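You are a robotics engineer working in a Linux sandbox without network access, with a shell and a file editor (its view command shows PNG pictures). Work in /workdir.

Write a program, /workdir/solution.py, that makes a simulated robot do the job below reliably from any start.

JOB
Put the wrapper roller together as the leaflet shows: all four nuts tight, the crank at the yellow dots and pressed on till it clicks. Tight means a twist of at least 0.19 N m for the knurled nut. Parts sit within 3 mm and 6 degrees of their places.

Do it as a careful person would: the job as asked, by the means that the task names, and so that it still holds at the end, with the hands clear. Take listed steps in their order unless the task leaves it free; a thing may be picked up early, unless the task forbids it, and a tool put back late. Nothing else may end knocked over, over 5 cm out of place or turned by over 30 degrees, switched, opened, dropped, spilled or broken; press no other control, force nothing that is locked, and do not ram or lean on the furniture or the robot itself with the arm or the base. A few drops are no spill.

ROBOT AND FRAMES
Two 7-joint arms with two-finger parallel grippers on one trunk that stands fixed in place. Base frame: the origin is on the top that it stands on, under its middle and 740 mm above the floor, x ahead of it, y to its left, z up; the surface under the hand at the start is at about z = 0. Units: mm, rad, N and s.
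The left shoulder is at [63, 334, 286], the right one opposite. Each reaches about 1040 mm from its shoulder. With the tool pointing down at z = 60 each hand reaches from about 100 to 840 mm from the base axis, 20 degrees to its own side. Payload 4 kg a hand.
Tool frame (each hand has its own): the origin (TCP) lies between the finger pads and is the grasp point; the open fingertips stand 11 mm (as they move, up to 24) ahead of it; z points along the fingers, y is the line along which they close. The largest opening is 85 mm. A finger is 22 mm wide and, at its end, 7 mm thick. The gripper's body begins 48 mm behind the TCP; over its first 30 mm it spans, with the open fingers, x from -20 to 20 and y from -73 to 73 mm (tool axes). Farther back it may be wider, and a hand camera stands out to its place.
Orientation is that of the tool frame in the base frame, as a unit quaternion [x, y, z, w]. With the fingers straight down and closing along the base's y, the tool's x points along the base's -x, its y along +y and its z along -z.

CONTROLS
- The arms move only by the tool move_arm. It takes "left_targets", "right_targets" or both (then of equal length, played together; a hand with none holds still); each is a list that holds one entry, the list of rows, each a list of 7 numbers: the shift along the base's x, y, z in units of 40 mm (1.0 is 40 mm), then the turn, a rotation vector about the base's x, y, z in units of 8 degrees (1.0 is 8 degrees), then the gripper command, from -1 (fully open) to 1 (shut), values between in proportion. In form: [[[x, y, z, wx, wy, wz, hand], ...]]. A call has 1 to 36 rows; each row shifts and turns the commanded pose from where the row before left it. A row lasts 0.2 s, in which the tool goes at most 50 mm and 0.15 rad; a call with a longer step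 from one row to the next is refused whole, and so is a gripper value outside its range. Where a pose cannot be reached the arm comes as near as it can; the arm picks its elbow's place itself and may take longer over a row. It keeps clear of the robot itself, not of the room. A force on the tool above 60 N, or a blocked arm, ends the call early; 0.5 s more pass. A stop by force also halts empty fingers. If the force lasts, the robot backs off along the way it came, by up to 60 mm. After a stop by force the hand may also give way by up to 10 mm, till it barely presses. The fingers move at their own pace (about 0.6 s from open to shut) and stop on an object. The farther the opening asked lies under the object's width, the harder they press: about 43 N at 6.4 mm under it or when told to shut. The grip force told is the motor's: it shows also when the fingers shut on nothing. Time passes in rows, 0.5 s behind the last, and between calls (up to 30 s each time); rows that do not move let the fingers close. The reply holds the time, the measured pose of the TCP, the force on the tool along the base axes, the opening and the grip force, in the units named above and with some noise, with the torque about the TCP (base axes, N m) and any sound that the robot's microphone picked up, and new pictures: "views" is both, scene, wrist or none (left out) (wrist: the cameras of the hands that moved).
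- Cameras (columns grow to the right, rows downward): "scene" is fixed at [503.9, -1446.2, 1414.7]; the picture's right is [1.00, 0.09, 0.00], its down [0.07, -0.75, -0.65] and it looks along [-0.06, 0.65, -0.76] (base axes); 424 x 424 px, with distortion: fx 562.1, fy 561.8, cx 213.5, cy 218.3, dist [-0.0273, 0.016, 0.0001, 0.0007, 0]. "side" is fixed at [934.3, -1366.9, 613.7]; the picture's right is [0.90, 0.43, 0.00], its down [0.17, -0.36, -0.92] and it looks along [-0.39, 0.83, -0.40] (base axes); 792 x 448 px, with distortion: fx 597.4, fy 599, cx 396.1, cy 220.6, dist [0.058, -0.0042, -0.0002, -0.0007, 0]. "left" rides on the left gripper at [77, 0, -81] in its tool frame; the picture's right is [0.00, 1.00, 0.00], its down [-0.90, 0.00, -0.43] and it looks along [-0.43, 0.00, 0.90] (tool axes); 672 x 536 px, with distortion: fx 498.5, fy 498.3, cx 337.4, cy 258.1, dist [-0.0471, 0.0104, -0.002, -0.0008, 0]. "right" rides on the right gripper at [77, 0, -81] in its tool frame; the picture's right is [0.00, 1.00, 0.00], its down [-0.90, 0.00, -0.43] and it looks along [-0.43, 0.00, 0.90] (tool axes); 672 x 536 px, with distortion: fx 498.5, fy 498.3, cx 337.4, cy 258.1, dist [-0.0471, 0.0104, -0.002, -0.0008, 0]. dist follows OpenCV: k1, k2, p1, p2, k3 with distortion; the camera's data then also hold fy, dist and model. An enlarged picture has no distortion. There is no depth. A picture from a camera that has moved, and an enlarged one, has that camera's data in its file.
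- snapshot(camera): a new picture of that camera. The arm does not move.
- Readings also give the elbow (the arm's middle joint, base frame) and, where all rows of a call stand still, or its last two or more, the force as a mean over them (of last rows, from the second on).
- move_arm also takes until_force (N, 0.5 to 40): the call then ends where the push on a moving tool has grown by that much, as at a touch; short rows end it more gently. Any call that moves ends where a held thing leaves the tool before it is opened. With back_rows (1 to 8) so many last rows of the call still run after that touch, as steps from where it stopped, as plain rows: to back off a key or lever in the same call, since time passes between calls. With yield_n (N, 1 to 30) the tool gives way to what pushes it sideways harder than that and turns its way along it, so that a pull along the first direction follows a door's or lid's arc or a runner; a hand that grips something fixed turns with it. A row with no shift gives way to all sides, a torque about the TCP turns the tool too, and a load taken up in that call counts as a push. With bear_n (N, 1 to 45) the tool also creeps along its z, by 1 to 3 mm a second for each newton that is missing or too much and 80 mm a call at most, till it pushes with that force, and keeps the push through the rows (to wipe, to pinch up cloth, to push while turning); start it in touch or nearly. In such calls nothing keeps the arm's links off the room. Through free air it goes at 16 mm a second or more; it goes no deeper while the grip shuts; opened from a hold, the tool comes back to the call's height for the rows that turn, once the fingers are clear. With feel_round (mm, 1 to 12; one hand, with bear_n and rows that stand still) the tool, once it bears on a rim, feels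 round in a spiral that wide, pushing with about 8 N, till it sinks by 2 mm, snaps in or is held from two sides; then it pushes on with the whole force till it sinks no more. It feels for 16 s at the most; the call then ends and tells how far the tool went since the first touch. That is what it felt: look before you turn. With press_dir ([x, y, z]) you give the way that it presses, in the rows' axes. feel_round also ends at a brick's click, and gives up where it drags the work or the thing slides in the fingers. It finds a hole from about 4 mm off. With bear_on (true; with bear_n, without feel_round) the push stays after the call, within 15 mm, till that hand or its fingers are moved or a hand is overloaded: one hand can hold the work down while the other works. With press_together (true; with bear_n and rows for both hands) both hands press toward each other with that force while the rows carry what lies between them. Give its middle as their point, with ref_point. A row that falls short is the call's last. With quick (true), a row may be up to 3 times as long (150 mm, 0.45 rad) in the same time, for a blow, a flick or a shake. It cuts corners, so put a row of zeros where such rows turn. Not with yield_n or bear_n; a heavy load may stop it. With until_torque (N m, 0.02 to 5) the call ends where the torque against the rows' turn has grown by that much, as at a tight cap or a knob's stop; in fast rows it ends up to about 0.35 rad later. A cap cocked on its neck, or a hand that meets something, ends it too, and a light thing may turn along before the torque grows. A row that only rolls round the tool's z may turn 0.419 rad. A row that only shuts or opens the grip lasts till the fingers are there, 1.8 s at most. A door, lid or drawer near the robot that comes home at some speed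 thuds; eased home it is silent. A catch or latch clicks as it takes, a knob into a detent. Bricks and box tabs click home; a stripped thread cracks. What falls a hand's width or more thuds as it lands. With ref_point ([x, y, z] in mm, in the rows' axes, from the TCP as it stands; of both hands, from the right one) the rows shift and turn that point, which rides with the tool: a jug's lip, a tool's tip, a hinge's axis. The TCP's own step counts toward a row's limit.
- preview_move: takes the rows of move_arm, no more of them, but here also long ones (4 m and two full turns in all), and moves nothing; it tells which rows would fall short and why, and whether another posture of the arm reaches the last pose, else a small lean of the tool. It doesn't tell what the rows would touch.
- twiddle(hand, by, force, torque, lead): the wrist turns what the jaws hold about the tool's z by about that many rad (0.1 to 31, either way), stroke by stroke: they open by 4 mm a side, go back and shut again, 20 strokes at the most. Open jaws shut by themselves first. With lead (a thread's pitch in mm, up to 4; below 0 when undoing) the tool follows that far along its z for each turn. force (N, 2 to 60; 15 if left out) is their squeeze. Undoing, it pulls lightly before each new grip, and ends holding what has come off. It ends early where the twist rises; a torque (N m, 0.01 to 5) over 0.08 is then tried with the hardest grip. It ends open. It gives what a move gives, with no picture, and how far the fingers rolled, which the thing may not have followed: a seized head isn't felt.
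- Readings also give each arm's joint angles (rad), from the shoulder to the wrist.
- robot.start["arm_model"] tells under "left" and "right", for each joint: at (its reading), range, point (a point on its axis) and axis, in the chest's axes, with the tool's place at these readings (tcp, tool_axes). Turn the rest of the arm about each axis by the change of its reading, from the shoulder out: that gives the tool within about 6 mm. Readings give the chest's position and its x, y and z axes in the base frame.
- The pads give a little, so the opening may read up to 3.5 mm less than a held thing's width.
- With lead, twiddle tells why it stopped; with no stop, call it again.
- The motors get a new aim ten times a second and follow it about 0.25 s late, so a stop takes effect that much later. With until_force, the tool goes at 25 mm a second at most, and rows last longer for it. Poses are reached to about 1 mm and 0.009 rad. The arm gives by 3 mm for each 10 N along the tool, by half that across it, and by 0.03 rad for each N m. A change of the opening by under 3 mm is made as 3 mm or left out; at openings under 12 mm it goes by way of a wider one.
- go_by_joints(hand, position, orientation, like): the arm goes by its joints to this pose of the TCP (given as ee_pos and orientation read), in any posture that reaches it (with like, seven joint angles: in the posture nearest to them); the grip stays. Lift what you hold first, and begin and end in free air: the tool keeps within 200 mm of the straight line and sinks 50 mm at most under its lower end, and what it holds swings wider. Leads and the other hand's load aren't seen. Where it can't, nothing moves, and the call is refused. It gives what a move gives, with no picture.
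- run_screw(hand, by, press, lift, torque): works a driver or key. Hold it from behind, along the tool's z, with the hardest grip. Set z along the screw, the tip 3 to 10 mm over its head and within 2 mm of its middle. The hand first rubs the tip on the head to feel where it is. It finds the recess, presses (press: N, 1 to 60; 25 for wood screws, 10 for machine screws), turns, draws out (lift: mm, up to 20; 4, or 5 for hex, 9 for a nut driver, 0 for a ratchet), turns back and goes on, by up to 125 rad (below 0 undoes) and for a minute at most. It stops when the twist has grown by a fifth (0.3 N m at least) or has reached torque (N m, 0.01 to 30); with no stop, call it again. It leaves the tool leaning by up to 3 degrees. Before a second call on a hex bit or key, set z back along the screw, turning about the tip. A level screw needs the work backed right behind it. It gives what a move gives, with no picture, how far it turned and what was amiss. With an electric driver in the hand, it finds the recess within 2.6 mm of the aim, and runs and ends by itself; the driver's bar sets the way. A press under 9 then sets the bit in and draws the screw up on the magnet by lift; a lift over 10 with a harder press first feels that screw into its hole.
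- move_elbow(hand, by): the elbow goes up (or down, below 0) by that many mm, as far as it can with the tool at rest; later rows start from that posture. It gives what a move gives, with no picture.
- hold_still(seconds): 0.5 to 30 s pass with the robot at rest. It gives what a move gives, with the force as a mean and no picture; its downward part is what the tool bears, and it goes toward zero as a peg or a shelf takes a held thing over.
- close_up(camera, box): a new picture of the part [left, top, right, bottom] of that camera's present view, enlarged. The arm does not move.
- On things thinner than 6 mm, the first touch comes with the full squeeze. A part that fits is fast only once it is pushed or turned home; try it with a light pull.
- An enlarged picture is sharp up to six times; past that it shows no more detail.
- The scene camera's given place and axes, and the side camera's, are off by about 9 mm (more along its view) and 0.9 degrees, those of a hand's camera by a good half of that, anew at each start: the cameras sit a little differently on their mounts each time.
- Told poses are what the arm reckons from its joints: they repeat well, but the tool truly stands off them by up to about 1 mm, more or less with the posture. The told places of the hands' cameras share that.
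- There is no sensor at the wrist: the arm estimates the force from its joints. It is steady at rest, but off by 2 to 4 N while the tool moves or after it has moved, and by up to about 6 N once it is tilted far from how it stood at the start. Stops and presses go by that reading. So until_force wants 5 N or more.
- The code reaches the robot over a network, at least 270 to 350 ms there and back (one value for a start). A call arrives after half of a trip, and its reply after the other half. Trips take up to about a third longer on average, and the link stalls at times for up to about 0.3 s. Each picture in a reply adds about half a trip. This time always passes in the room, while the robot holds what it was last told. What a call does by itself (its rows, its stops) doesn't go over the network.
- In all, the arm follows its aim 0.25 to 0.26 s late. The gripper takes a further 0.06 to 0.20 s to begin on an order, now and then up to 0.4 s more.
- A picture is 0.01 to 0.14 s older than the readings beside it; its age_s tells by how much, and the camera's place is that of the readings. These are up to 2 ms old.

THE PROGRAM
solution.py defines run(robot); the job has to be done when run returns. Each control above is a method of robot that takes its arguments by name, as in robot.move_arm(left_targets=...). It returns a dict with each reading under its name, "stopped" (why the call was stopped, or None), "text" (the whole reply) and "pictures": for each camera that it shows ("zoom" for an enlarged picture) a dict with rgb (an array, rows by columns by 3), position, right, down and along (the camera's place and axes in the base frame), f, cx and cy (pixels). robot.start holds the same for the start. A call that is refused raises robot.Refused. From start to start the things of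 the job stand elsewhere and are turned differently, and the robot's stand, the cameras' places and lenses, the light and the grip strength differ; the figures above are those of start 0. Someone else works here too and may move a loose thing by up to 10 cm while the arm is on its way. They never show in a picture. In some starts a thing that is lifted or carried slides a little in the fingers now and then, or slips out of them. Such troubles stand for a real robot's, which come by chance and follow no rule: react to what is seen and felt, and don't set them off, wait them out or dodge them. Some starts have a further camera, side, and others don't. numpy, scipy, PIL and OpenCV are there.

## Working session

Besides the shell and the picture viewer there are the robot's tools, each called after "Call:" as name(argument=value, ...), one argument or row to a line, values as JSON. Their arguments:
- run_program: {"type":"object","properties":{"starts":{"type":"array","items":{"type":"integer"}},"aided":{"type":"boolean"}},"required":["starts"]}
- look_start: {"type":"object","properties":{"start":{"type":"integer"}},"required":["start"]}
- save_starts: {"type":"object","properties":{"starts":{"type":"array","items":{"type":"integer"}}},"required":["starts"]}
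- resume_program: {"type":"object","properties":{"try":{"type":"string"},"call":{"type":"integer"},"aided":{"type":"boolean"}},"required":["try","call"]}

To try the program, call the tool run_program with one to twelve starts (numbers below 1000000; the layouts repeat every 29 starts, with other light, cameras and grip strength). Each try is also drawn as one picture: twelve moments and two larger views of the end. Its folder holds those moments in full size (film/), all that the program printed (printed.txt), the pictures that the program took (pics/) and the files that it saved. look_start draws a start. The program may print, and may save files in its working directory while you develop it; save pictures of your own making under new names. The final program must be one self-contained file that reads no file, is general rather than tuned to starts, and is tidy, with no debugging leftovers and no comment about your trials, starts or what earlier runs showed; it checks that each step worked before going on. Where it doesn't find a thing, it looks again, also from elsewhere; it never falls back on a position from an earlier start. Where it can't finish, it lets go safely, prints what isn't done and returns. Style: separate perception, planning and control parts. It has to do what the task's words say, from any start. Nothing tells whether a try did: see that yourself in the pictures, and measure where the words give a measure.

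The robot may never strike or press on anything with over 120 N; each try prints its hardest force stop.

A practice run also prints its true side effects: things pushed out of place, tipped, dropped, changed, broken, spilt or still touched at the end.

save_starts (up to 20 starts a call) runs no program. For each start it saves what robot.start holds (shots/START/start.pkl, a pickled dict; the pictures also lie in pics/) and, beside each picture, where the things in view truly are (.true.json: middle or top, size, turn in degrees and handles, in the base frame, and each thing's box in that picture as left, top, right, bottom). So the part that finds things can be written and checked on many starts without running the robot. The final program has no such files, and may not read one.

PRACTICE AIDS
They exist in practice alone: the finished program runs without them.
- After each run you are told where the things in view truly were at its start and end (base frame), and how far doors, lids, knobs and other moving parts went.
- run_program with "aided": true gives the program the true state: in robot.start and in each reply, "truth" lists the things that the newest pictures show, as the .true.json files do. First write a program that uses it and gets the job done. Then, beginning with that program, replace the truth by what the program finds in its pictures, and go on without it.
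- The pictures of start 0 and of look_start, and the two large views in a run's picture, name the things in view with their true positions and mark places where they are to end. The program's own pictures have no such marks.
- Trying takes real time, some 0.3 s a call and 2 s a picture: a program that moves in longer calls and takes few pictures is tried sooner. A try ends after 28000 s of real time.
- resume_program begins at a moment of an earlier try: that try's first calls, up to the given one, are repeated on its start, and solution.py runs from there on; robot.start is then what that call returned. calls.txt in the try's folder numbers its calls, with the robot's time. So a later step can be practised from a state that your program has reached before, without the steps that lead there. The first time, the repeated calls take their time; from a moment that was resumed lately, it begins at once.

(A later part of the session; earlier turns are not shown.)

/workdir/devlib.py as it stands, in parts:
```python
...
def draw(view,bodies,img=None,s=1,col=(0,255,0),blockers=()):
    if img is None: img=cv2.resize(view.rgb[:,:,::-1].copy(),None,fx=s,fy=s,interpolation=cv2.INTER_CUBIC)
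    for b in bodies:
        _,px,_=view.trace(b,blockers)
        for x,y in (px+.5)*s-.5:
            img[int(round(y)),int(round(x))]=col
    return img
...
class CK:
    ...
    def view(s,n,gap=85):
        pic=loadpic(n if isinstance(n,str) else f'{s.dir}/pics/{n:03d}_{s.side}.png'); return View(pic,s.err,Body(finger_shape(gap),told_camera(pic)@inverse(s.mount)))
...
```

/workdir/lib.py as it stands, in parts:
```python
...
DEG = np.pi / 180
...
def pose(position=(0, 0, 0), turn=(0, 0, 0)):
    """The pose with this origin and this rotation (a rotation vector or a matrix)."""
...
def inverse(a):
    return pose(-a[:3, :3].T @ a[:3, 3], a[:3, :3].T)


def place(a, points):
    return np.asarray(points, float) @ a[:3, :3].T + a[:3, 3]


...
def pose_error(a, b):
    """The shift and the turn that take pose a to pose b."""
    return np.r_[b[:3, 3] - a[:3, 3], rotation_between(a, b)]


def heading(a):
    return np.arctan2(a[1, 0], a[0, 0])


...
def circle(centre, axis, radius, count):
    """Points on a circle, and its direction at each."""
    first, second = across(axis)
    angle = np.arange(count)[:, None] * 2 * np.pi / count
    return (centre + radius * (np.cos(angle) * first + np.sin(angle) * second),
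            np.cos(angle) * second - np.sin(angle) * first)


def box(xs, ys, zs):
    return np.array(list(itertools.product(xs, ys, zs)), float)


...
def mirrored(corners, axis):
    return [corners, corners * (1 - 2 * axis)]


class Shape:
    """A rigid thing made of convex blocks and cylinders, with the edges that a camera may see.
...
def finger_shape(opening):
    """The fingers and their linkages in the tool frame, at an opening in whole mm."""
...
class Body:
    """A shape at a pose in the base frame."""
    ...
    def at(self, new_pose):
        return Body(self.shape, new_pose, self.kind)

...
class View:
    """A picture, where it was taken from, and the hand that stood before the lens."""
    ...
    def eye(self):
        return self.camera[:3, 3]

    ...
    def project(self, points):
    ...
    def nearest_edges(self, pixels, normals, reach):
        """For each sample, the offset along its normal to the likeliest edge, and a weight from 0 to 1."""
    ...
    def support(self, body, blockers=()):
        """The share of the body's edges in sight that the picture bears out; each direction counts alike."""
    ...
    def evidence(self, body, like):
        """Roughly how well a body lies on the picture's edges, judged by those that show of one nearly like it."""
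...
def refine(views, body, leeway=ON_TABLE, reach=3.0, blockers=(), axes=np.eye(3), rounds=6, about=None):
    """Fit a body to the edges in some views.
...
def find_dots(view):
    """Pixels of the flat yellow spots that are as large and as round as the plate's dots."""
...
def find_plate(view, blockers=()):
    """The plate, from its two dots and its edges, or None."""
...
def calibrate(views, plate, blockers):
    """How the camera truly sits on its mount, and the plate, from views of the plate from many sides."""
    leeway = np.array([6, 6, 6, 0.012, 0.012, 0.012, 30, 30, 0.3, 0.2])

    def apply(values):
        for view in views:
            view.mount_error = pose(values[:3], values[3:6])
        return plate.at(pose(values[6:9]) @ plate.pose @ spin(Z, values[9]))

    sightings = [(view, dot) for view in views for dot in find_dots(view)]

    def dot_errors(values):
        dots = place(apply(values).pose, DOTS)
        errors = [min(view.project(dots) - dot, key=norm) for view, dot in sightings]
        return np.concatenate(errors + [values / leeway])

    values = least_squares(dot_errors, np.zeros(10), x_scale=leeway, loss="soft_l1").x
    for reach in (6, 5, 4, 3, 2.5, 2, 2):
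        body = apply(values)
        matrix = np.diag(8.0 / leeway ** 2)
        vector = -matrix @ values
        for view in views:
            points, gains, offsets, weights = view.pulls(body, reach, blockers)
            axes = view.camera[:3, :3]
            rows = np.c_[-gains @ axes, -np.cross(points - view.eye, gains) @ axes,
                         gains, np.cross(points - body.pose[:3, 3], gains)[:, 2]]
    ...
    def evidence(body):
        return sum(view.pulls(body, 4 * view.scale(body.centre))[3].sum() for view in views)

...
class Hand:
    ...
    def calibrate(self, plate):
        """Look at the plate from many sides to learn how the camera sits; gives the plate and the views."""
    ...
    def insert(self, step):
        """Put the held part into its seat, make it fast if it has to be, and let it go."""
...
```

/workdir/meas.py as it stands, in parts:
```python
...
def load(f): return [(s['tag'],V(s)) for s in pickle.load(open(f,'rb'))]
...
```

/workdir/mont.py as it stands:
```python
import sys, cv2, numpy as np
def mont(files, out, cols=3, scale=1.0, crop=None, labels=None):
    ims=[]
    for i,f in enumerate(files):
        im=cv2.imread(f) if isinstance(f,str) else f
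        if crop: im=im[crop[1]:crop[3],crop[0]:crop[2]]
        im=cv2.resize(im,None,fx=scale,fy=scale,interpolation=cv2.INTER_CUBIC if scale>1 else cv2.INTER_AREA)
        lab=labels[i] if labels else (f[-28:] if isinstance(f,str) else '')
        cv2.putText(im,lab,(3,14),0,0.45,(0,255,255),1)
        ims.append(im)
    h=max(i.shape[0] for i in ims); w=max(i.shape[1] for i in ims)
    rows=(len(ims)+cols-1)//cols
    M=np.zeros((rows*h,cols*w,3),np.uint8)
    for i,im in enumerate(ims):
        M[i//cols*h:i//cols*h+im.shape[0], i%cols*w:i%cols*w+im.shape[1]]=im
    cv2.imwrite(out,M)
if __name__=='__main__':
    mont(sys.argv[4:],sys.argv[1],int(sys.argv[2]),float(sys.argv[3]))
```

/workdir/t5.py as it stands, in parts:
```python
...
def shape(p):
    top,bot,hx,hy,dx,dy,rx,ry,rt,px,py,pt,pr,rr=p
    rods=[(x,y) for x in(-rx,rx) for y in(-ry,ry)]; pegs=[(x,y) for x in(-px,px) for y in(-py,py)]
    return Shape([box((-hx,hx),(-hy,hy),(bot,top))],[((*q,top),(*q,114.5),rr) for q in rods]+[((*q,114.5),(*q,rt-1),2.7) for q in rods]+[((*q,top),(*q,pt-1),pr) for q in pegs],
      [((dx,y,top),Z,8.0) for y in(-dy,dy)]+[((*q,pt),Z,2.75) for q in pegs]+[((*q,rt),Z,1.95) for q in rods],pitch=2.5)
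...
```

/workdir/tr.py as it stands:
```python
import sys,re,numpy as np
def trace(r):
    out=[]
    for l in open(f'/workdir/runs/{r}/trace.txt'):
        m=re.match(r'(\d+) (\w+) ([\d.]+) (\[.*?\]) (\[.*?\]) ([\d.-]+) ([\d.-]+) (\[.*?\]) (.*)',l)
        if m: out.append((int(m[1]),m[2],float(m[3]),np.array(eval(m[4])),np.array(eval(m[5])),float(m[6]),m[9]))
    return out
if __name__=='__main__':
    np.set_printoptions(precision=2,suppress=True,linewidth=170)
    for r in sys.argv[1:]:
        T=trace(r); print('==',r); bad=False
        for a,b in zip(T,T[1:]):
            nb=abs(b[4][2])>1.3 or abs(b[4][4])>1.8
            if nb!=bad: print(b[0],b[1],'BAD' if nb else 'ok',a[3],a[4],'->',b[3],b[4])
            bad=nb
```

```bash
cd /workdir; head -12 runs/032_start2003/log.txt | cut -c1-150; grep -h calibrated runs/032_*/log.txt; echo; grep -A12 "STEP upper dotted block" runs/032_start5/log.txt | cut -c1-150;  grep -A8 "STEP upper plain block" runs/032_start9/log.txt | cut -c1-150; grep -A12 "STEP lower dotted block" runs/032_start28/log.txt | cut -c1-150; grep -A12 "STEP upper dotted block" runs/032_start28/log.txt | cut -c1-150
```

```text
calibrated [-7.21  1.93  8.06] [0.56 0.87 0.89 0.7  0.3  0.59] [ 358.5  -383.84    0.56]
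survey 559 ['nut', 'ramp', 'crank']
survey 440 ['nut', 'crank']
survey 333 ['crank']
   elbow 156.1 [ 0.7  -0.92  1.16  1.76  0.48  1.6   1.11] [ 0.64 -0.23  1.96  1.76 -0.13  1.46  2.03] [ 0.2  0.4 -0.1] None
survey 261 ['crank']
   hop True [ 0.64 -0.23  1.95  1.76 -0.13  1.46  2.03] [-0.25  0.89 -0.05  0.49 -0.05  1.39  0.23]
survey 191 []
== CHECKPOINT 0 call 54 t 99.7 real 131
BENCH 0 nut call 54
  pick nut [207.42 -34.63   6.85] off [ 7.63 -4.77 -0.  ] -15.0 support 0.87 lean 0
SETBACK the nut lies otherwise than thought
calibrated [-5.8  -0.84 -1.95] [0.93 0.91 0.83 0.89 0.95 0.8 ] [ 392.78 -279.63   -0.16]
calibrated [ 3.74 -0.53  3.93] [0.95 0.92 0.9  0.9  0.96 0.91] [ 356.65 -315.41    0.17]
calibrated [ 5.84 -3.26  2.13] [0.86 0.83 0.79 0.89 0.87 0.82] [ 356.94 -244.08    0.24]
calibrated [-7.21  1.93  8.06] [0.56 0.87 0.89 0.7  0.3  0.59] [ 358.5  -383.84    0.56]
calibrated [-4.23  4.97  5.49] [0.92 0.88 0.82 0.86 0.94 0.8 ] [ 356.65 -243.09   -0.09]
calibrated [ 2.44 -1.67 -0.33] [0.94 0.89 0.88 0.88 0.94 0.83] [ 358.69 -243.89   -0.29]
calibrated [-2.67  1.79 -0.7 ] [0.94 0.88 0.8  0.88 0.96 0.83] [ 357.69 -244.3    -0.04]
calibrated [-0.99  3.82 -0.3 ] [0.92 0.9  0.8  0.86 0.93 0.78] [ 356.41 -244.4    -0.26]
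calibrated [ 0.71  2.2  -1.38] [0.82 0.8  0.9  0.84 0.87 0.89] [ 285.86 -172.77    0.28]
calibrated [ 3.69  0.72 -0.42] [0.96 0.83 0.74 0.98 0.92 0.85] [ 288.16 -173.73   -0.15]
calibrated [ 4.37  0.09 -6.56] [0.96 0.92 0.84 0.9  0.79 0.9 ] [ 285.83 -243.49    0.31]
calibrated [ 3.16 -1.71 -3.46] [0.9  0.89 0.82 0.85 0.77 0.85] [ 287.27 -243.44    0.46]
calibrated [-1.59  2.22  0.25] [0.96 0.89 0.86 0.91 0.96 0.83] [ 357.45 -243.89    0.14]
calibrated [ 2.83 -0.58 -0.92] [0.95 0.81 0.84 0.89 0.91 0.84] [ 321.67 -279.11   -0.11]

STEP upper dotted block call 317
  RELAY block right [ 435.98 -484.06   16.5 ]
  pick block [ 348.92 -140.32   31.14] off [ 0.33  0.66 -0.  ] -0.57 support 0.86 lean 10
  gap 33.2 38.0 [-0.7 -0.5  0.2]
  load [-0.47 -0.24  0.75] [-0.62  0.84  0.25] 0.82 33.2
  put down block [ 435.98 -484.06   16.5 ] [0. 0. 1.] False [ 0.47 -0.99  0.14]
LOST the block was left to tip over
== CHECKPOINT e339 call 339 t 591.7 real 525
  fallen block 0.77 [ 448.81 -467.97   16.07] [-0.   -1.   -0.01]
  examined [  31.07 -164.17  -69.14] 91.08
  RELAY block right [ 535.13 -533.25   16.5 ]
  pick block [ 448.3  -468.42   16.5 ] off [-0.51 -0.44 -0.  ] 0.04 support 0.75 lean 32
  gap 26.0 31.1 [-1.7  0.4  1.1]
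STEP upper plain block call 304
  RELAY block right [ 426.25 -543.48   16.5 ]
   elbow 45.64 [ 2.29  0.83 -0.74  2.4   1.    1.24 -0.31] [ 2.66  0.68 -0.2   2.41  0.86  0.92 -0.04] [-0.5  0.  -0.5] None
  pick block [  40.71 -105.78   16.5 ] off [3.05 0.09 0.  ] -1.7 support 0.65 lean 45
  gap 26.1 38.6 [-0.2 -1.9 -1.6]
   preview right hand would fall short: row 31, 32, 33, 34, 35 (row 31: joint 6, 7 at its end (1 is at the shoulder); short by 14.0 mm and 0.105 rad; 
   elbow 74.52 [ 1.51 -1.12  2.25  1.72  0.11  0.92 -1.21] [ 1.86 -0.91  2.89  1.7  -0.52  1.06 -0.64] [-0.3 -0.7 -0.1] None
  load [ 1.48 -0.21 -0.96] [ 0.2   4.62 -0.27] 0.75 26.1
   stopped stopped in row 7 (right hand): the force on the tool changed by as much as was asked; the commanded pose now lies on the row's line, as far
STEP lower dotted block call 181
USE right
SETBACK the right arm does not come down
== CHECKPOINT e185 call 185 t 344.0 real 275
  pick block [ 421.31 -498.45   16.5 ] off [-0.23  2.75 -0.  ] -1.12 support 0.79 lean 0
  gap 26.0 31.5 [ 0.6 -1.3  2.1]
  load [-0.59  0.76  2.24] [ 0.05 -0.17  0.24] 0.81 26.0
   guide [ 0.16 -0.14  0.01] [-0.01 -0.01 -0.41] 0.58
   plate [ 0.3  -0.7  -0.92] [-0.02 -0.06 -0.08] 0.84
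  line up [  0.53   0.31 -37.36] [ 0.05 -0.22  0.17]
  load [0.   0.   0.11] [-0.05  0.19  0.06] 0.79 26.0
   guide [ 0.2   0.88 -0.04] [-0.09  0.01 -0.45] 0.88
   plate [ 0.06 -0.56 -0.81] [-0.03 -0.05 -0.04] 0.78
STEP upper dotted block call 333
  RELAY block left [191.08 -62.8   16.5 ]
USE left
  pick block [  80.82 -243.61   16.5 ] off [ 0.98 -0.66 -0.  ] 0.39 support 0.88 lean 20
  gap 32.9 38.8 [ 0.6 -0.7 -2.1]
SETBACK the left arm did not get there (None)
== CHECKPOINT e353 call 353 t 649.0 real 526
SETBACK the left arm did not get there (None)
== CHECKPOINT e356 call 356 t 652.5 real 528
  load [-0.14  1.11  0.09] [-0.21  0.08 -0.03] 0.88 32.9
   stopped stopped in row 7 (left hand): the force on the tool changed by as much as was asked; the commanded pose now lies on the row's line, as far 
  put down block [166.24 -87.45  16.5 ] [0. 0. 1.] True [0.14 0.49 0.24]
USE right
```

```bash
cd /workdir; awk '($1>=181 && $1<=189) || ($1>=347 && $1<=360)' runs/032_start28/trace.txt | cut -c1-190; sed -n '182,187p' runs/032_start28/calls.txt; ls runs/032_start2003/pics | head -20 | tr '\n' ' '
```

```text
182 move_arm 338.5 [208.1, -166.0, 249.7] [1.794, 0.37, 0.51, 1.71, 0.061, 0.789, -0.672] 85.1 0.0 [1.7, -0.1, -0.3] None
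183 move_arm 340.1 [188.0, -185.0, 378.9] [1.81, 0.318, 0.487, 1.344, 0.087, 1.206, -0.679] 85.1 0.1 [1.2, -1.4, -0.5] None
184 go_by_joints 344.0 [311.0, 70.2, 969.4] [0.799, -0.297, 0.002, 0.89, -0.003, 0.911, -0.681] 85.1 0.0 [3.5, -2.9, 0.7] None
186 go_by_joints 348.7 [433.1, -186.9, 339.4] [0.351, 0.215, -0.014, 1.511, 0.003, 1.417, 0.0] 26.4 0.0 [1.1, -0.6, 1.3] None
187 move_arm 350.1 [433.4, -187.2, 339.7] [0.351, 0.213, -0.014, 1.51, 0.002, 1.417, 0.0] 46.4 0.0 [1.2, -0.6, 1.2] None
189 move_arm 354.4 [422.0, -501.7, 104.7] [-0.173, 0.51, 0.38, 1.962, -0.283, 0.723, -0.492] 46.4 0.0 [1.0, -1.0, 1.8] None
347 move_arm 632.8 [79.8, -240.6, 40.9] [1.401, 0.803, -0.333, 1.749, 0.967, 0.473, 1.838] 32.9 38.8 [0.6, -0.7, -2.1] None
348 move_arm 634.1 [80.2, -240.5, 47.0] [1.391, 0.798, -0.356, 1.737, 0.946, 0.506, 1.866] 32.9 39.0 [1.5, -0.2, -3.5] None
349 move_arm 635.4 [77.0, -232.9, 68.5] [1.374, 0.752, -0.391, 1.752, 0.918, 0.543, 1.888] 32.9 39.2 [-0.9, 0.1, -2.2] None
351 move_arm 644.0 [181.7, -111.8, 99.5] [1.14, 0.618, -0.038, 1.756, -0.244, 0.806, 0.161] 32.9 38.8 [1.4, -0.8, -2.1] None
352 move_arm 647.7 [207.3, -63.9, 83.1] [1.155, 0.681, 0.232, 1.766, -0.511, 0.983, -0.62] 32.9 38.8 [0.3, 1.0, 17.8] None
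353 hold_still 649.0 [207.3, -63.9, 83.1] [1.155, 0.681, 0.232, 1.765, -0.51, 0.983, -0.62] 32.9 39.0 [0.3, 1.0, 17.8] None
355 move_arm 651.2 [182.3, -86.6, 65.1] [1.189, 0.728, 0.194, 1.749, -0.546, 0.944, -0.642] 32.9 38.6 [2.6, -1.0, -2.1] None
356 hold_still 652.5 [181.7, -86.6, 65.4] [1.19, 0.726, 0.194, 1.751, -0.546, 0.942, -0.644] 32.9 38.2 [2.4, -0.7, -2.2] None
358 move_arm 654.8 [181.9, -86.6, 73.1] [1.21, 0.709, 0.218, 1.752, -0.55, 0.956, -0.654] 32.9 38.4 [1.1, 0.2, -1.5] None
359 hold_still 656.1 [182.1, -86.8, 73.2] [1.21, 0.709, 0.218, 1.751, -0.548, 0.956, -0.654] 32.9 38.7 [1.1, 0.1, -1.6] None
182 338.5 s move_arm
183 340.1 s move_arm
184 344.0 s go_by_joints
185 348.7 s go_by_joints
186 350.1 s move_arm
187 350.5 s preview_move
000_left.json 000_left.png 000_right.json 000_right.png 000_scene.json 000_scene.png 000_side.json 000_side.png 009_right.json 009_right.png 013_right.json 013_right.png 018_right.json 018_right.png 023_right.json 023_right.png 027_right.json 027_right.png 032_right.json 032_right.png 
```

```bash
cd /workdir; cat > t11.py <<'EOF'
from devlib import *
import sys,time
def calviews(run):
    c=CK(run+'/ck_0.pkl'); fs=sorted(f for f in glob.glob(c.dir+'/pics/*_right.png'))[1:8]; c.err=np.eye(4)
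    vs=[c.view(f) for f in fs]; return c,vs
if __name__=='__main__':
  for run in sys.argv[1:]:
    c,vs=calviews(run); p=find_plate(vs[0]); t0=time.time()
    print(run,[len(find_dots(v)) for v in vs[1:]],p.pose[:3,3])
    err,pl=calibrate(vs[1:],p,[]); print('  ',err[:3,3],Rotation.from_matrix(err[:3,:3]).as_rotvec()/DEG,pl.pose[:3,3],heading(pl.pose)/DEG,np.array([v.support(pl) for v in vs[1:]]),round(time.time()-t0))
    if len(sys.argv)==2:
        ims=[draw(v,[pl]) for v in vs[1:]]
        for v,im in zip(vs[1:],ims):
            for d in find_dots(v): cv2.circle(im,tuple(np.round(d).astype(int)),5,(255,0,255),2)
        cv2.imwrite('v/cal.png',cv2.resize(np.vstack([np.hstack(ims[:3]),np.hstack(ims[3:])]),None,fx=.8,fy=.8,interpolation=cv2.INTER_AREA))
EOF
export OMP_NUM_THREADS=1; timeout 200 python3 t11.py 032_start2003
```

```text
032_start2003 [2, 2, 2, 2, 2, 2] [ 349.85 -380.18    0.  ]
   [-7.21  1.93  8.06] [ 0.6   0.2  -1.13] [ 358.5  -383.84    0.56] -43.784423364224544 [0.56 0.87 0.89 0.7  0.3  0.59] 1
```

View /workdir/v/cal.png

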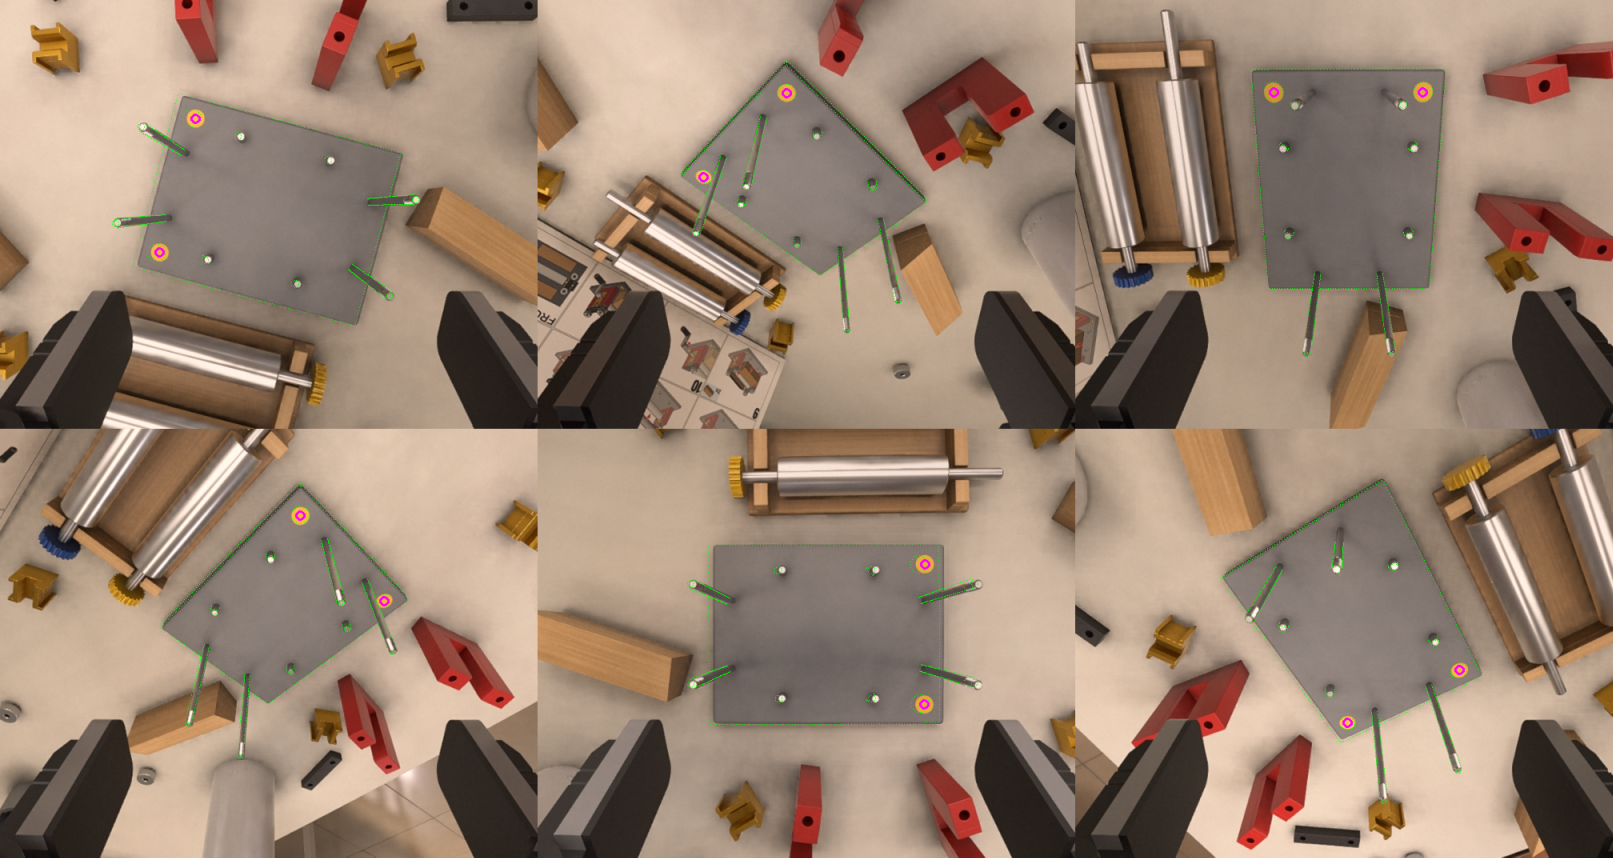

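```bash
cd /workdir; cat > /tmp/c.py <<'EOF'
import sys; sys.path.insert(0,'/workdir')
from t11 import *
import lib,inspect
src=inspect.getsource(lib.calibrate)
c,vs=calviews('032_start2003'); p=find_plate(vs[0])
def test(name,*reps):
    s=src
    for a,b in reps: assert a in s,a; s=s.replace(a,b)
    g=dict(vars(lib)); exec(s,g); err,pl=g['calibrate'](vs[1:],p,[])
    print(name,err[:3,3],Rotation.from_matrix(err[:3,:3]).as_rotvec()/DEG,pl.pose[:3,3],round(heading(pl.pose)/DEG,2),np.array([v.support(pl) for v in vs[1:]]))
    return pl
test('dots',('(6, 5, 4, 3, 2.5, 2, 2)','()'))
test('more',('(6, 5, 4, 3, 2.5, 2, 2)','(6,)*8+(5,)*4+(4,)*4+(3,3,3,2.5,2,2)'))
test('wide',('(6, 5, 4, 3, 2.5, 2, 2)','(10,)*4+(8,)*4+(6,)*4+(5,)*4+(4,)*4+(3,3,3,2.5,2,2)'))
pl=test('loose',('[6, 6, 6, 0.012, 0.012, 0.012, 30, 30, 0.3, 0.2]','[12, 12, 12, 0.03, 0.03, 0.03, 30, 30, 0.3, 0.2]'),('(6, 5, 4, 3, 2.5, 2, 2)','(6,)*8+(5,)*4+(4,)*4+(3,3,3,2.5,2,2)'))
for v in vs[1:]:
    q=refine([v],pl,np.array([5,5,5,.02,.02,.02]),3,rounds=10); print(pose_error(pl.pose,q.pose)*[1,1,1,57,57,57],round(v.support(q),2),v.focal)
EOF
export OMP_NUM_THREADS=1; timeout 200 python3 /tmp/c.py; cat runs/032_start2003/pics/013_right.json
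```

```text
dots [-3.61 -0.76  8.28] [ 0.23 -0.51  0.34] [ 358.23 -383.52    0.06] -45.32 [0.38 0.3  0.84 0.82 0.3  0.66]
more [-7.43  1.89  8.02] [ 0.61  0.24 -1.18] [ 358.57 -383.95    0.58] -43.7 [0.51 0.89 0.88 0.72 0.36 0.57]
wide [-7.43  1.89  8.03] [ 0.6   0.25 -1.18] [ 358.57 -383.95    0.58] -43.7 [0.51 0.89 0.89 0.72 0.36 0.57]
loose [-7.93  1.92  8.1 ] [ 0.61  0.32 -1.36] [ 358.56 -383.92    0.55] -43.52 [0.53 0.88 0.88 0.71 0.37 0.57]
[-2.39  1.68 -0.87  0.7   0.97 -0.25] 0.93 [498.5 498.3]
[ 0.72  0.24 -0.65 -0.02 -0.35  0.08] 0.92 [498.5 498.3]
[ 0.02  0.08  0.52 -0.19 -0.04  0.  ] 0.92 [498.5 498.3]
[-1.23 -0.26 -1.29  0.38 -0.2   0.18] 0.91 [498.5 498.3]
[ 2.74 -2.2   1.28 -0.37 -1.04 -0.33] 0.95 [498.5 498.3]
[ 0.11  0.96 -1.82  0.45 -0.23  0.11] 0.92 [498.5 498.3]
{"position": [348.0, -383.3, 376.0], "right": [-0.8653, 0.5013, -0.0009], "down": [0.5012, 0.8653, 0.0103], "along": [0.0059, 0.0085, -1.0], "f": 498.5, "cx": 337.4, "cy": 258.1, "fy": 498.3, "dist": [-0.0471, 0.0104, -0.002, -0.0008, 0], "model": "radial", "age_s": 0.085}
```

```bash
cd /workdir; cat > /tmp/c.py <<'EOF'
import sys; sys.path.insert(0,'/workdir')
from t11 import *
from tr import trace
for run in sys.argv[1:]:
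  c,vs=calviews(run); p=find_plate(vs[0]); err,pl=calibrate(vs[1:],p,[]); vs=vs[1:]; D=[]
  for v in vs:
    q=refine([v],pl,np.array([5,5,5,.02,.02,.02]),3,rounds=10); P,px,n=v.trace(q); o,w=v.nearest_edges(px,n,2); k=(w>0.5)&(abs(o)<1.2)
    D.append((place(inverse(q.pose),P[k]),px[k]+n[k]*o[k,None],n[k],v.focal.copy(),v.middle.copy(),v.told.copy()))
  def res(x,mode,per=False):
    out=[]; plate=pose(x[6:9],np.r_[x[10:12]*('tilt' in mode),0])@pose(pl.pose[:3,3]*(1,1,0),(0,0,x[9]-np.pi/4))
    for i,(v,(P,px,n,f,m,told)) in enumerate(zip(vs,D)):
        v.mount_error=pose(x[:3],x[3:6]); v.focal=f*(1+x[12]*('focal' in mode)); v.middle=m+x[13:15]*('pp' in mode)
        v.told=pose(x[15+3*i:18+3*i]*('each' in mode))@told
        out.append(((v.project(place(plate,P))-px)*n).sum(1))
    if per: return np.array([np.sqrt((o**2).mean()) for o in out])
    return np.concatenate(out+[x*1e-4,x[15:]*1.0])
  print(run)
  for mode in ('','tilt','focal','pp','each'):
    x=least_squares(res,np.zeros(33),args=(mode,),x_scale='jac').x
    print(' ',mode,res(x,mode,True),x[:3],x[3:6]/DEG,'plate',x[6:9],round(x[9]/DEG,2),{'':'','tilt':x[10:12]/DEG,'focal':x[12],'pp':x[13:15],'each':x[15:]}[mode])
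EOF
export OMP_NUM_THREADS=1; timeout 500 python3 /tmp/c.py 032_start2003 032_start2004; awk '$1>=8 && $1<=36' runs/032_start2003/trace.txt | grep hold | cut -c1-150
```

```text
032_start2003
   [1.72 1.3  0.76 1.04 2.39 1.39] [-7.18  1.05  7.71] [ 0.45  0.1  -1.28] plate [0.07 0.05 0.83] 1.26 
  tilt [1.67 1.3  0.72 1.   2.37 1.34] [-7.05  1.01  7.65] [ 0.44  0.08 -1.47] plate [0.24 0.34 2.23] 1.42 [ 0.32 -0.13]
  focal [1.75 1.29 0.81 0.96 2.37 1.31] [-7.19  0.89 13.61] [ 0.43  0.1  -1.26] plate [0.08 0.04 0.85] 1.24 -0.017184182755718105
  pp [1.59 1.3  0.78 1.14 2.3  1.42] [-7.68  1.22  7.46] [ 0.26 -1.01 -1.29] plate [0.03 0.04 0.79] 1.28 [-10.79   1.82]
  each [0.49 0.37 0.47 0.44 0.51 0.63] [-1.53  0.89  6.93] [ 0.44 -0.86  0.81] plate [ 0.07 -0.16  1.08] -0.94 [ 1.44 -0.89  0.27 -2.07  0.46 -0.07 -0.33 -0.24 -1.01  1.4  -0.95  0.87 -1.31  2.14 -1.43  0.88 -0.51  1.37]
032_start2004
   [0.39 0.58 0.66 0.42 0.39 0.64] [-4.26  5.05  5.73] [ 0.01  0.61 -0.13] plate [-0.01  0.02 -0.13] -0.01 
  tilt [0.34 0.57 0.66 0.4  0.41 0.62] [-4.21  5.1   5.73] [ 0.02  0.61 -0.18] plate [ 0.07  0.09 -0.32] 0.03 [ 0.08 -0.08]
  focal [0.42 0.54 0.65 0.39 0.42 0.64] [-4.3   4.98  7.84] [ 0.    0.62 -0.13] plate [-0.    0.01 -0.12] -0.02 -0.00614024395266142
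  pp [0.41 0.58 0.61 0.44 0.39 0.58] [-4.37  5.32  5.45] [-0.49  0.52 -0.14] plate [-0.01  0.03 -0.1 ] 0.0 [-0.96  4.9 ]
  each [0.39 0.41 0.43 0.38 0.36 0.57] [-4.11  5.09  5.2 ] [-0.01  0.58 -0.08] plate [0.02 0.11 0.25] -0.07 [-0.06 -0.08  0.08 -0.13 -0.59  0.58 -0.39  0.55 -0.67  0.2   0.07  0.46  0.16  0.3   0.09  0.22 -0.26 -0.53]
10 hold_still 14.9 [365.1, -352.7, 269.8] [0.337, 0.241, 0.126, 1.805, 0.293, 1.403, -2.4] 85.0 0.0 [1.0, -0.3, -0.5] None
14 hold_still 19.8 [349.2, -532.3, 298.8] [-0.958, 0.236, -0.265, 1.648, -0.099, 1.4, -0.852] 85.0 0.1 [1.1, -0.1, 1.0] None
18 hold_still 24.2 [384.6, -415.7, 275.7] [-0.675, 0.075, -0.489, 1.902, 0.096, 1.1, -0.639] 85.0 0.1 [0.4, -1.1, -0.2] None
22 hold_still 28.6 [491.7, -380.5, 304.1] [-0.482, 0.517, -0.639, 1.299, 0.274, 1.593, -0.141] 85.0 0.1 [0.8, 1.4, 0.1] None
26 hold_still 34.1 [326.4, -402.7, 269.2] [-1.525, -0.082, -0.691, 2.15, -0.543, 1.14, 1.871] 85.0 0.2 [0.7, 1.7, -0.5] None
30 hold_still 39.2 [331.5, -312.6, 271.4] [-1.127, -0.038, -1.121, 1.997, -0.042, 1.161, 1.855] 85.0 0.0 [0.0, -0.1, 1.8] None
34 hold_still 49.5 [474.7, -248.8, 335.4] [0.159, 0.44, -0.417, 1.314, 0.456, 1.682, -2.318] 85.0 0.0 [-1.4, 0.8, 2.1] None
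```

```bash
cd /workdir; cat > /tmp/c.py <<'EOF'
import sys; sys.path.insert(0,'/workdir')
from t11 import *
ims=[]
for run,k in (('032_start2004',4),('032_start2003',4)):
  c,vs=calviews(run); p=find_plate(vs[0]); err,pl=calibrate(vs[1:],p,[]); v=vs[k+1]
  im=cv2.resize((np.clip(v.rgb[:,:,::-1]/255.,0,1)**0.6*255).astype(np.uint8),None,fx=3,fy=3,interpolation=cv2.INTER_CUBIC)
  _,px,_=v.trace(Body(Shape(finger_shape(85).pieces,pitch=0.7),v.hand.pose),everywhere=True)
  for x,y in (px+.5)*3-.5:
    if 0<=x<im.shape[1]-1 and 0<=y<im.shape[0]-1: im[int(round(y)),int(round(x))]=(0,255,0)
  ims.append(np.hstack([im[1020:,:620],im[1020:,-620:]]))
cv2.imwrite('v/f.png',np.vstack(ims))
EOF
export OMP_NUM_THREADS=1; timeout 500 python3 /tmp/c.py
```

```text
(no output)
```

View /workdir/v/f.png

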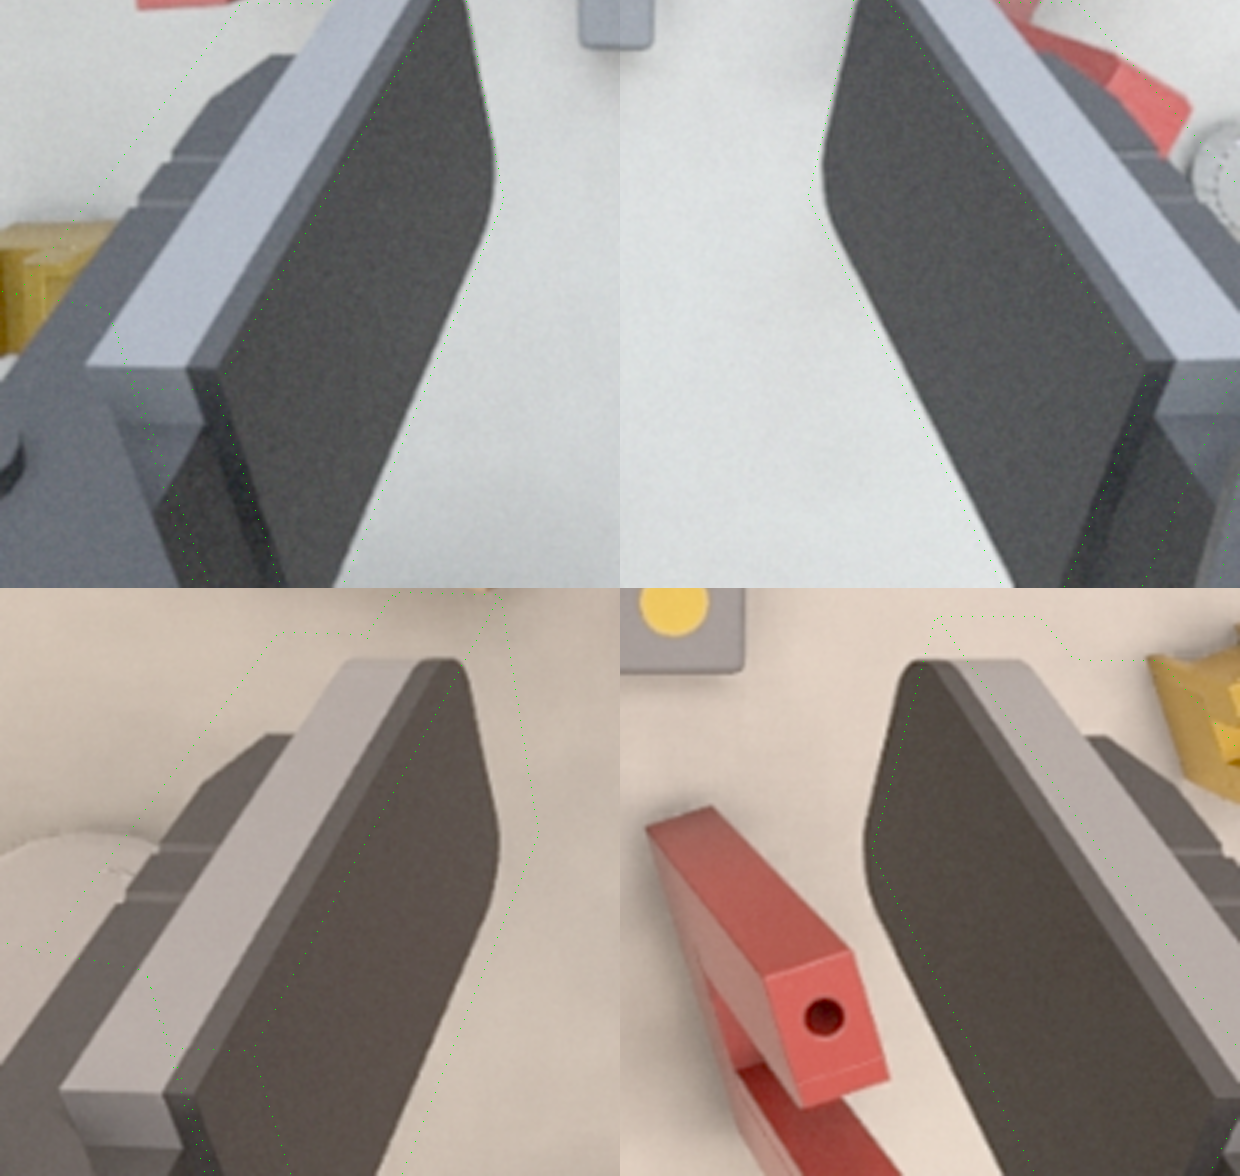

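```bash
cd /workdir; cat > /tmp/c.py <<'EOF'
import sys; sys.path.insert(0,'/workdir')
from t11 import *
import os,copy
D=[]
for run in sorted(r.split('/')[1] for r in glob.glob('runs/03[012]_*/ck_0.pkl')):
    try:
        c,vs=calviews(run); p=find_plate(vs[0]); err,pl=calibrate(vs[1:],p,[])
    except Exception as e: print(run,'x'); continue
    v=copy.copy(vs[1]); [v.__dict__.pop(k,None) for k in ('smooth','slopes','grain','edge_maps')]; v.rgb=np.median([u.rgb for u in vs],0).astype(np.uint8)
    D.append((run,v,min(u.support(pl) for u in vs[1:])))
pickle.dump([(r,dict(rgb=v.rgb,position=v.told[:3,3],right=v.told[:3,0],down=v.told[:3,1],along=v.told[:3,2],f=v.focal[0],fy=v.focal[1],cx=v.middle[0],cy=v.middle[1],dist=v.bend),v.mount_error,v.hand.pose,s) for r,v,s in D],open('/tmp/pads.pkl','wb')); print(len(D),[round(d[2],2) for d in D])
EOF
export OMP_NUM_THREADS=1; timeout 500 python3 /tmp/c.py
cat > /tmp/d.py <<'EOF'
import sys; sys.path.insert(0,'/workdir')
from devlib import *
D=pickle.load(open('/tmp/pads.pkl','rb'))
def pads(face=42.5,near=11,far=-11,tip=11.2,rear=-26.3,rub=1.4,metal=7):
    return Shape(mirrored(box((far,near),(face,face+rub),(rear,tip)),Y)+mirrored(box((far,near),(face+rub+.25,face+metal),(rear,tip)),Y),pitch=0.7)
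PADS=pads(); E=[]; ims=[]
for run,pic,err,tool,s in D:
    v=View(pic,err,Body(Shape([box((0,1),(0,1),(-300,-299))]),tool)); b=Body(PADS,tool); v.mount_error=err
    g=[b.at(tool@pose(t)) for t in itertools.product(np.arange(-4,4.1,1),repeat=3)]; g.sort(key=lambda q:-v.evidence(q,b))
    fits=[refine([v],q,np.array([3,3,3,.02,.02,.02]),0.8,axes=tool[:3,:3],rounds=8) for q in g[:6]]
    def sup(q):
        _,px,n=v.trace(q); o,w=v.nearest_edges(px,n,2); return (w*(abs(o)<0.8)).mean()
    q=max(fits,key=sup); e=pose_error(np.eye(4),inverse(tool)@q.pose)*[1,1,1,57.3,57.3,57.3]; print(run,round(s,2),e,round(sup(q),2),[round(sup(f),2) for f in fits]); E.append(e)
    if len(ims)<2:
        im=cv2.resize((np.clip(v.rgb[:,:,::-1]/255.,0,1)**0.6*255).astype(np.uint8),None,fx=3,fy=3,interpolation=cv2.INTER_CUBIC); im=draw(v,[q],im,3); ims.append(np.hstack([im[950:,:620],im[950:,-620:]]))
print(np.median(E,0),np.std(E,0)); cv2.imwrite('v/f.png',np.vstack(ims))
EOF
timeout 500 python3 /tmp/d.py
```

```text
030_start8 x
031_start42 x
031_start49 x
032_start2002 x
032_start2005 x
25 [0.82, 0.75, 0.71, 0.87, 0.76, 0.88, 0.85, 0.81, 0.83, 0.82, 0.82, 0.75, 0.77, 0.8, 0.82, 0.8, 0.9, 0.3, 0.8, 0.8, 0.78, 0.8, 0.79, 0.83, 0.81]
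030_start0 0.82 [ 0.77 -0.83 -0.63 -0.03 -0.18  0.03] 0.47 [np.float64(0.46), np.float64(0.46), np.float64(0.47), np.float64(0.46), np.float64(0.44), np.float64(0.28)]
030_start1001 0.75 [ 0.21 -0.95 -0.04  0.07 -0.23 -0.12] 0.47 [np.float64(0.47), np.float64(0.47), np.float64(0.46), np.float64(0.45), np.float64(0.47), np.float64(0.24)]
030_start1002 0.71 [ 0.43 -0.28 -0.01  0.06 -0.13  0.09] 0.45 [np.float64(0.43), np.float64(0.29), np.float64(0.42), np.float64(0.45), np.float64(0.41), np.float64(0.29)]
030_start1003 0.87 [ 1.1   0.92 -0.89  0.09 -0.11  0.16] 0.39 [np.float64(0.39), np.float64(0.38), np.float64(0.38), np.float64(0.38), np.float64(0.38), np.float64(0.39)]
030_start1004 0.76 [-0.26 -0.32  0.07  0.01 -0.1  -0.08] 0.48 [np.float64(0.46), np.float64(0.26), np.float64(0.48), np.float64(0.27), np.float64(0.26), np.float64(0.46)]
030_start11 0.88 [ 0.74 -0.75 -0.85 -0.05 -0.16  0.04] 0.43 [np.float64(0.42), np.float64(0.42), np.float64(0.41), np.float64(0.42), np.float64(0.43), np.float64(0.42)]
030_start2 0.85 [ 0.02  0.27 -0.77 -0.04 -0.11  0.01] 0.5 [np.float64(0.5), np.float64(0.5), np.float64(0.5), np.float64(0.5), np.float64(0.49), np.float64(0.28)]
030_start28 0.81 [ 1.19  1.16 -0.78  0.06 -0.15  0.36] 0.53 [np.float64(0.52), np.float64(0.52), np.float64(0.53), np.float64(0.53), np.float64(0.52), np.float64(0.35)]
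030_start4 0.83 [ 0.81  0.43 -0.57  0.09 -0.05 -0.05] 0.45 [np.float64(0.45), np.float64(0.27), np.float64(0.45), np.float64(0.45), np.float64(0.27), np.float64(0.45)]
030_start5 0.82 [-0.17 -0.27 -0.42 -0.02 -0.09 -0.05] 0.47 [np.float64(0.46), np.float64(0.46), np.float64(0.45), np.float64(0.47), np.float64(0.47), np.float64(0.45)]
030_start9 0.82 [ 0.46  0.14 -0.85  0.07  0.02 -0.34] 0.44 [np.float64(0.44), np.float64(0.43), np.float64(0.44), np.float64(0.43), np.float64(0.44), np.float64(0.43)]
031_start33 0.75 [-0.01 -0.44  0.08 -0.03 -0.26 -0.  ] 0.51 [np.float64(0.29), np.float64(0.51), np.float64(0.51), np.float64(0.27), np.float64(0.25), np.float64(0.5)]
031_start35 0.77 [-0.01  0.06  0.22 -0.13 -0.2   0.11] 0.48 [np.float64(0.48), np.float64(0.47), np.float64(0.48), np.float64(0.48), np.float64(0.48), np.float64(0.47)]
031_start39 0.8 [ 0.9  -0.38 -0.18  0.03 -0.26  0.16] 0.39 [np.float64(0.39), np.float64(0.39), np.float64(0.38), np.float64(0.38), np.float64(0.27), np.float64(0.39)]
031_start46 0.82 [ 0.26  0.89 -1.28  0.01 -0.11  0.07] 0.41 [np.float64(0.41), np.float64(0.4), np.float64(0.41), np.float64(0.4), np.float64(0.39), np.float64(0.33)]
032_start0 0.8 [ 0.76 -0.89 -0.37 -0.04 -0.18 -0.06] 0.47 [np.float64(0.46), np.float64(0.46), np.float64(0.46), np.float64(0.47), np.float64(0.44), np.float64(0.45)]
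032_start11 0.9 [ 0.87 -1.09 -1.   -0.05 -0.19 -0.17] 0.43 [np.float64(0.43), np.float64(0.32), np.float64(0.43), np.float64(0.42), np.float64(0.43), np.float64(0.43)]
032_start2003 0.3 [-0.89 -2.43 -1.74 -0.13 -0.01 -1.15] 0.41 [np.float64(0.41), np.float64(0.41), np.float64(0.41), np.float64(0.4), np.float64(0.33), np.float64(0.41)]
032_start2004 0.8 [ 0.88  0.05 -0.06 -0.15 -0.08 -0.07] 0.45 [np.float64(0.44), np.float64(0.45), np.float64(0.29), np.float64(0.44), np.float64(0.28), np.float64(0.44)]
032_start2007 0.8 [-0.06  0.35 -0.61  0.05 -0.03  0.27] 0.5 [np.float64(0.5), np.float64(0.5), np.float64(0.5), np.float64(0.5), np.float64(0.49), np.float64(0.29)]
032_start2008 0.78 [ 1.15 -0.88 -0.21  0.   -0.24 -0.05] 0.48 [np.float64(0.48), np.float64(0.48), np.float64(0.29), np.float64(0.27), np.float64(0.48), np.float64(0.47)]
032_start25 0.8 [ 0.75  0.38 -1.12 -0.04 -0.18 -0.1 ] 0.46 [np.float64(0.46), np.float64(0.46), np.float64(0.3), np.float64(0.23), np.float64(0.45), np.float64(0.46)]
032_start28 0.79 [ 0.95  0.82 -0.94  0.05 -0.13  0.23] 0.51 [np.float64(0.5), np.float64(0.5), np.float64(0.51), np.float64(0.5), np.float64(0.29), np.float64(0.5)]
032_start5 0.83 [-0.13 -0.32 -0.76 -0.02 -0.05 -0.14] 0.48 [np.float64(0.47), np.float64(0.48), np.float64(0.48), np.float64(0.37), np.float64(0.36), np.float64(0.47)]
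032_start9 0.81 [ 0.83 -0.08 -0.66  0.06 -0.02 -0.4 ] 0.46 [np.float64(0.45), np.float64(0.45), np.float64(0.46), np.float64(0.45), np.float64(0.45), np.float64(0.46)]
[ 0.74 -0.27 -0.63  0.   -0.13 -0.05] [0.53 0.77 0.47 0.07 0.08 0.28]
```

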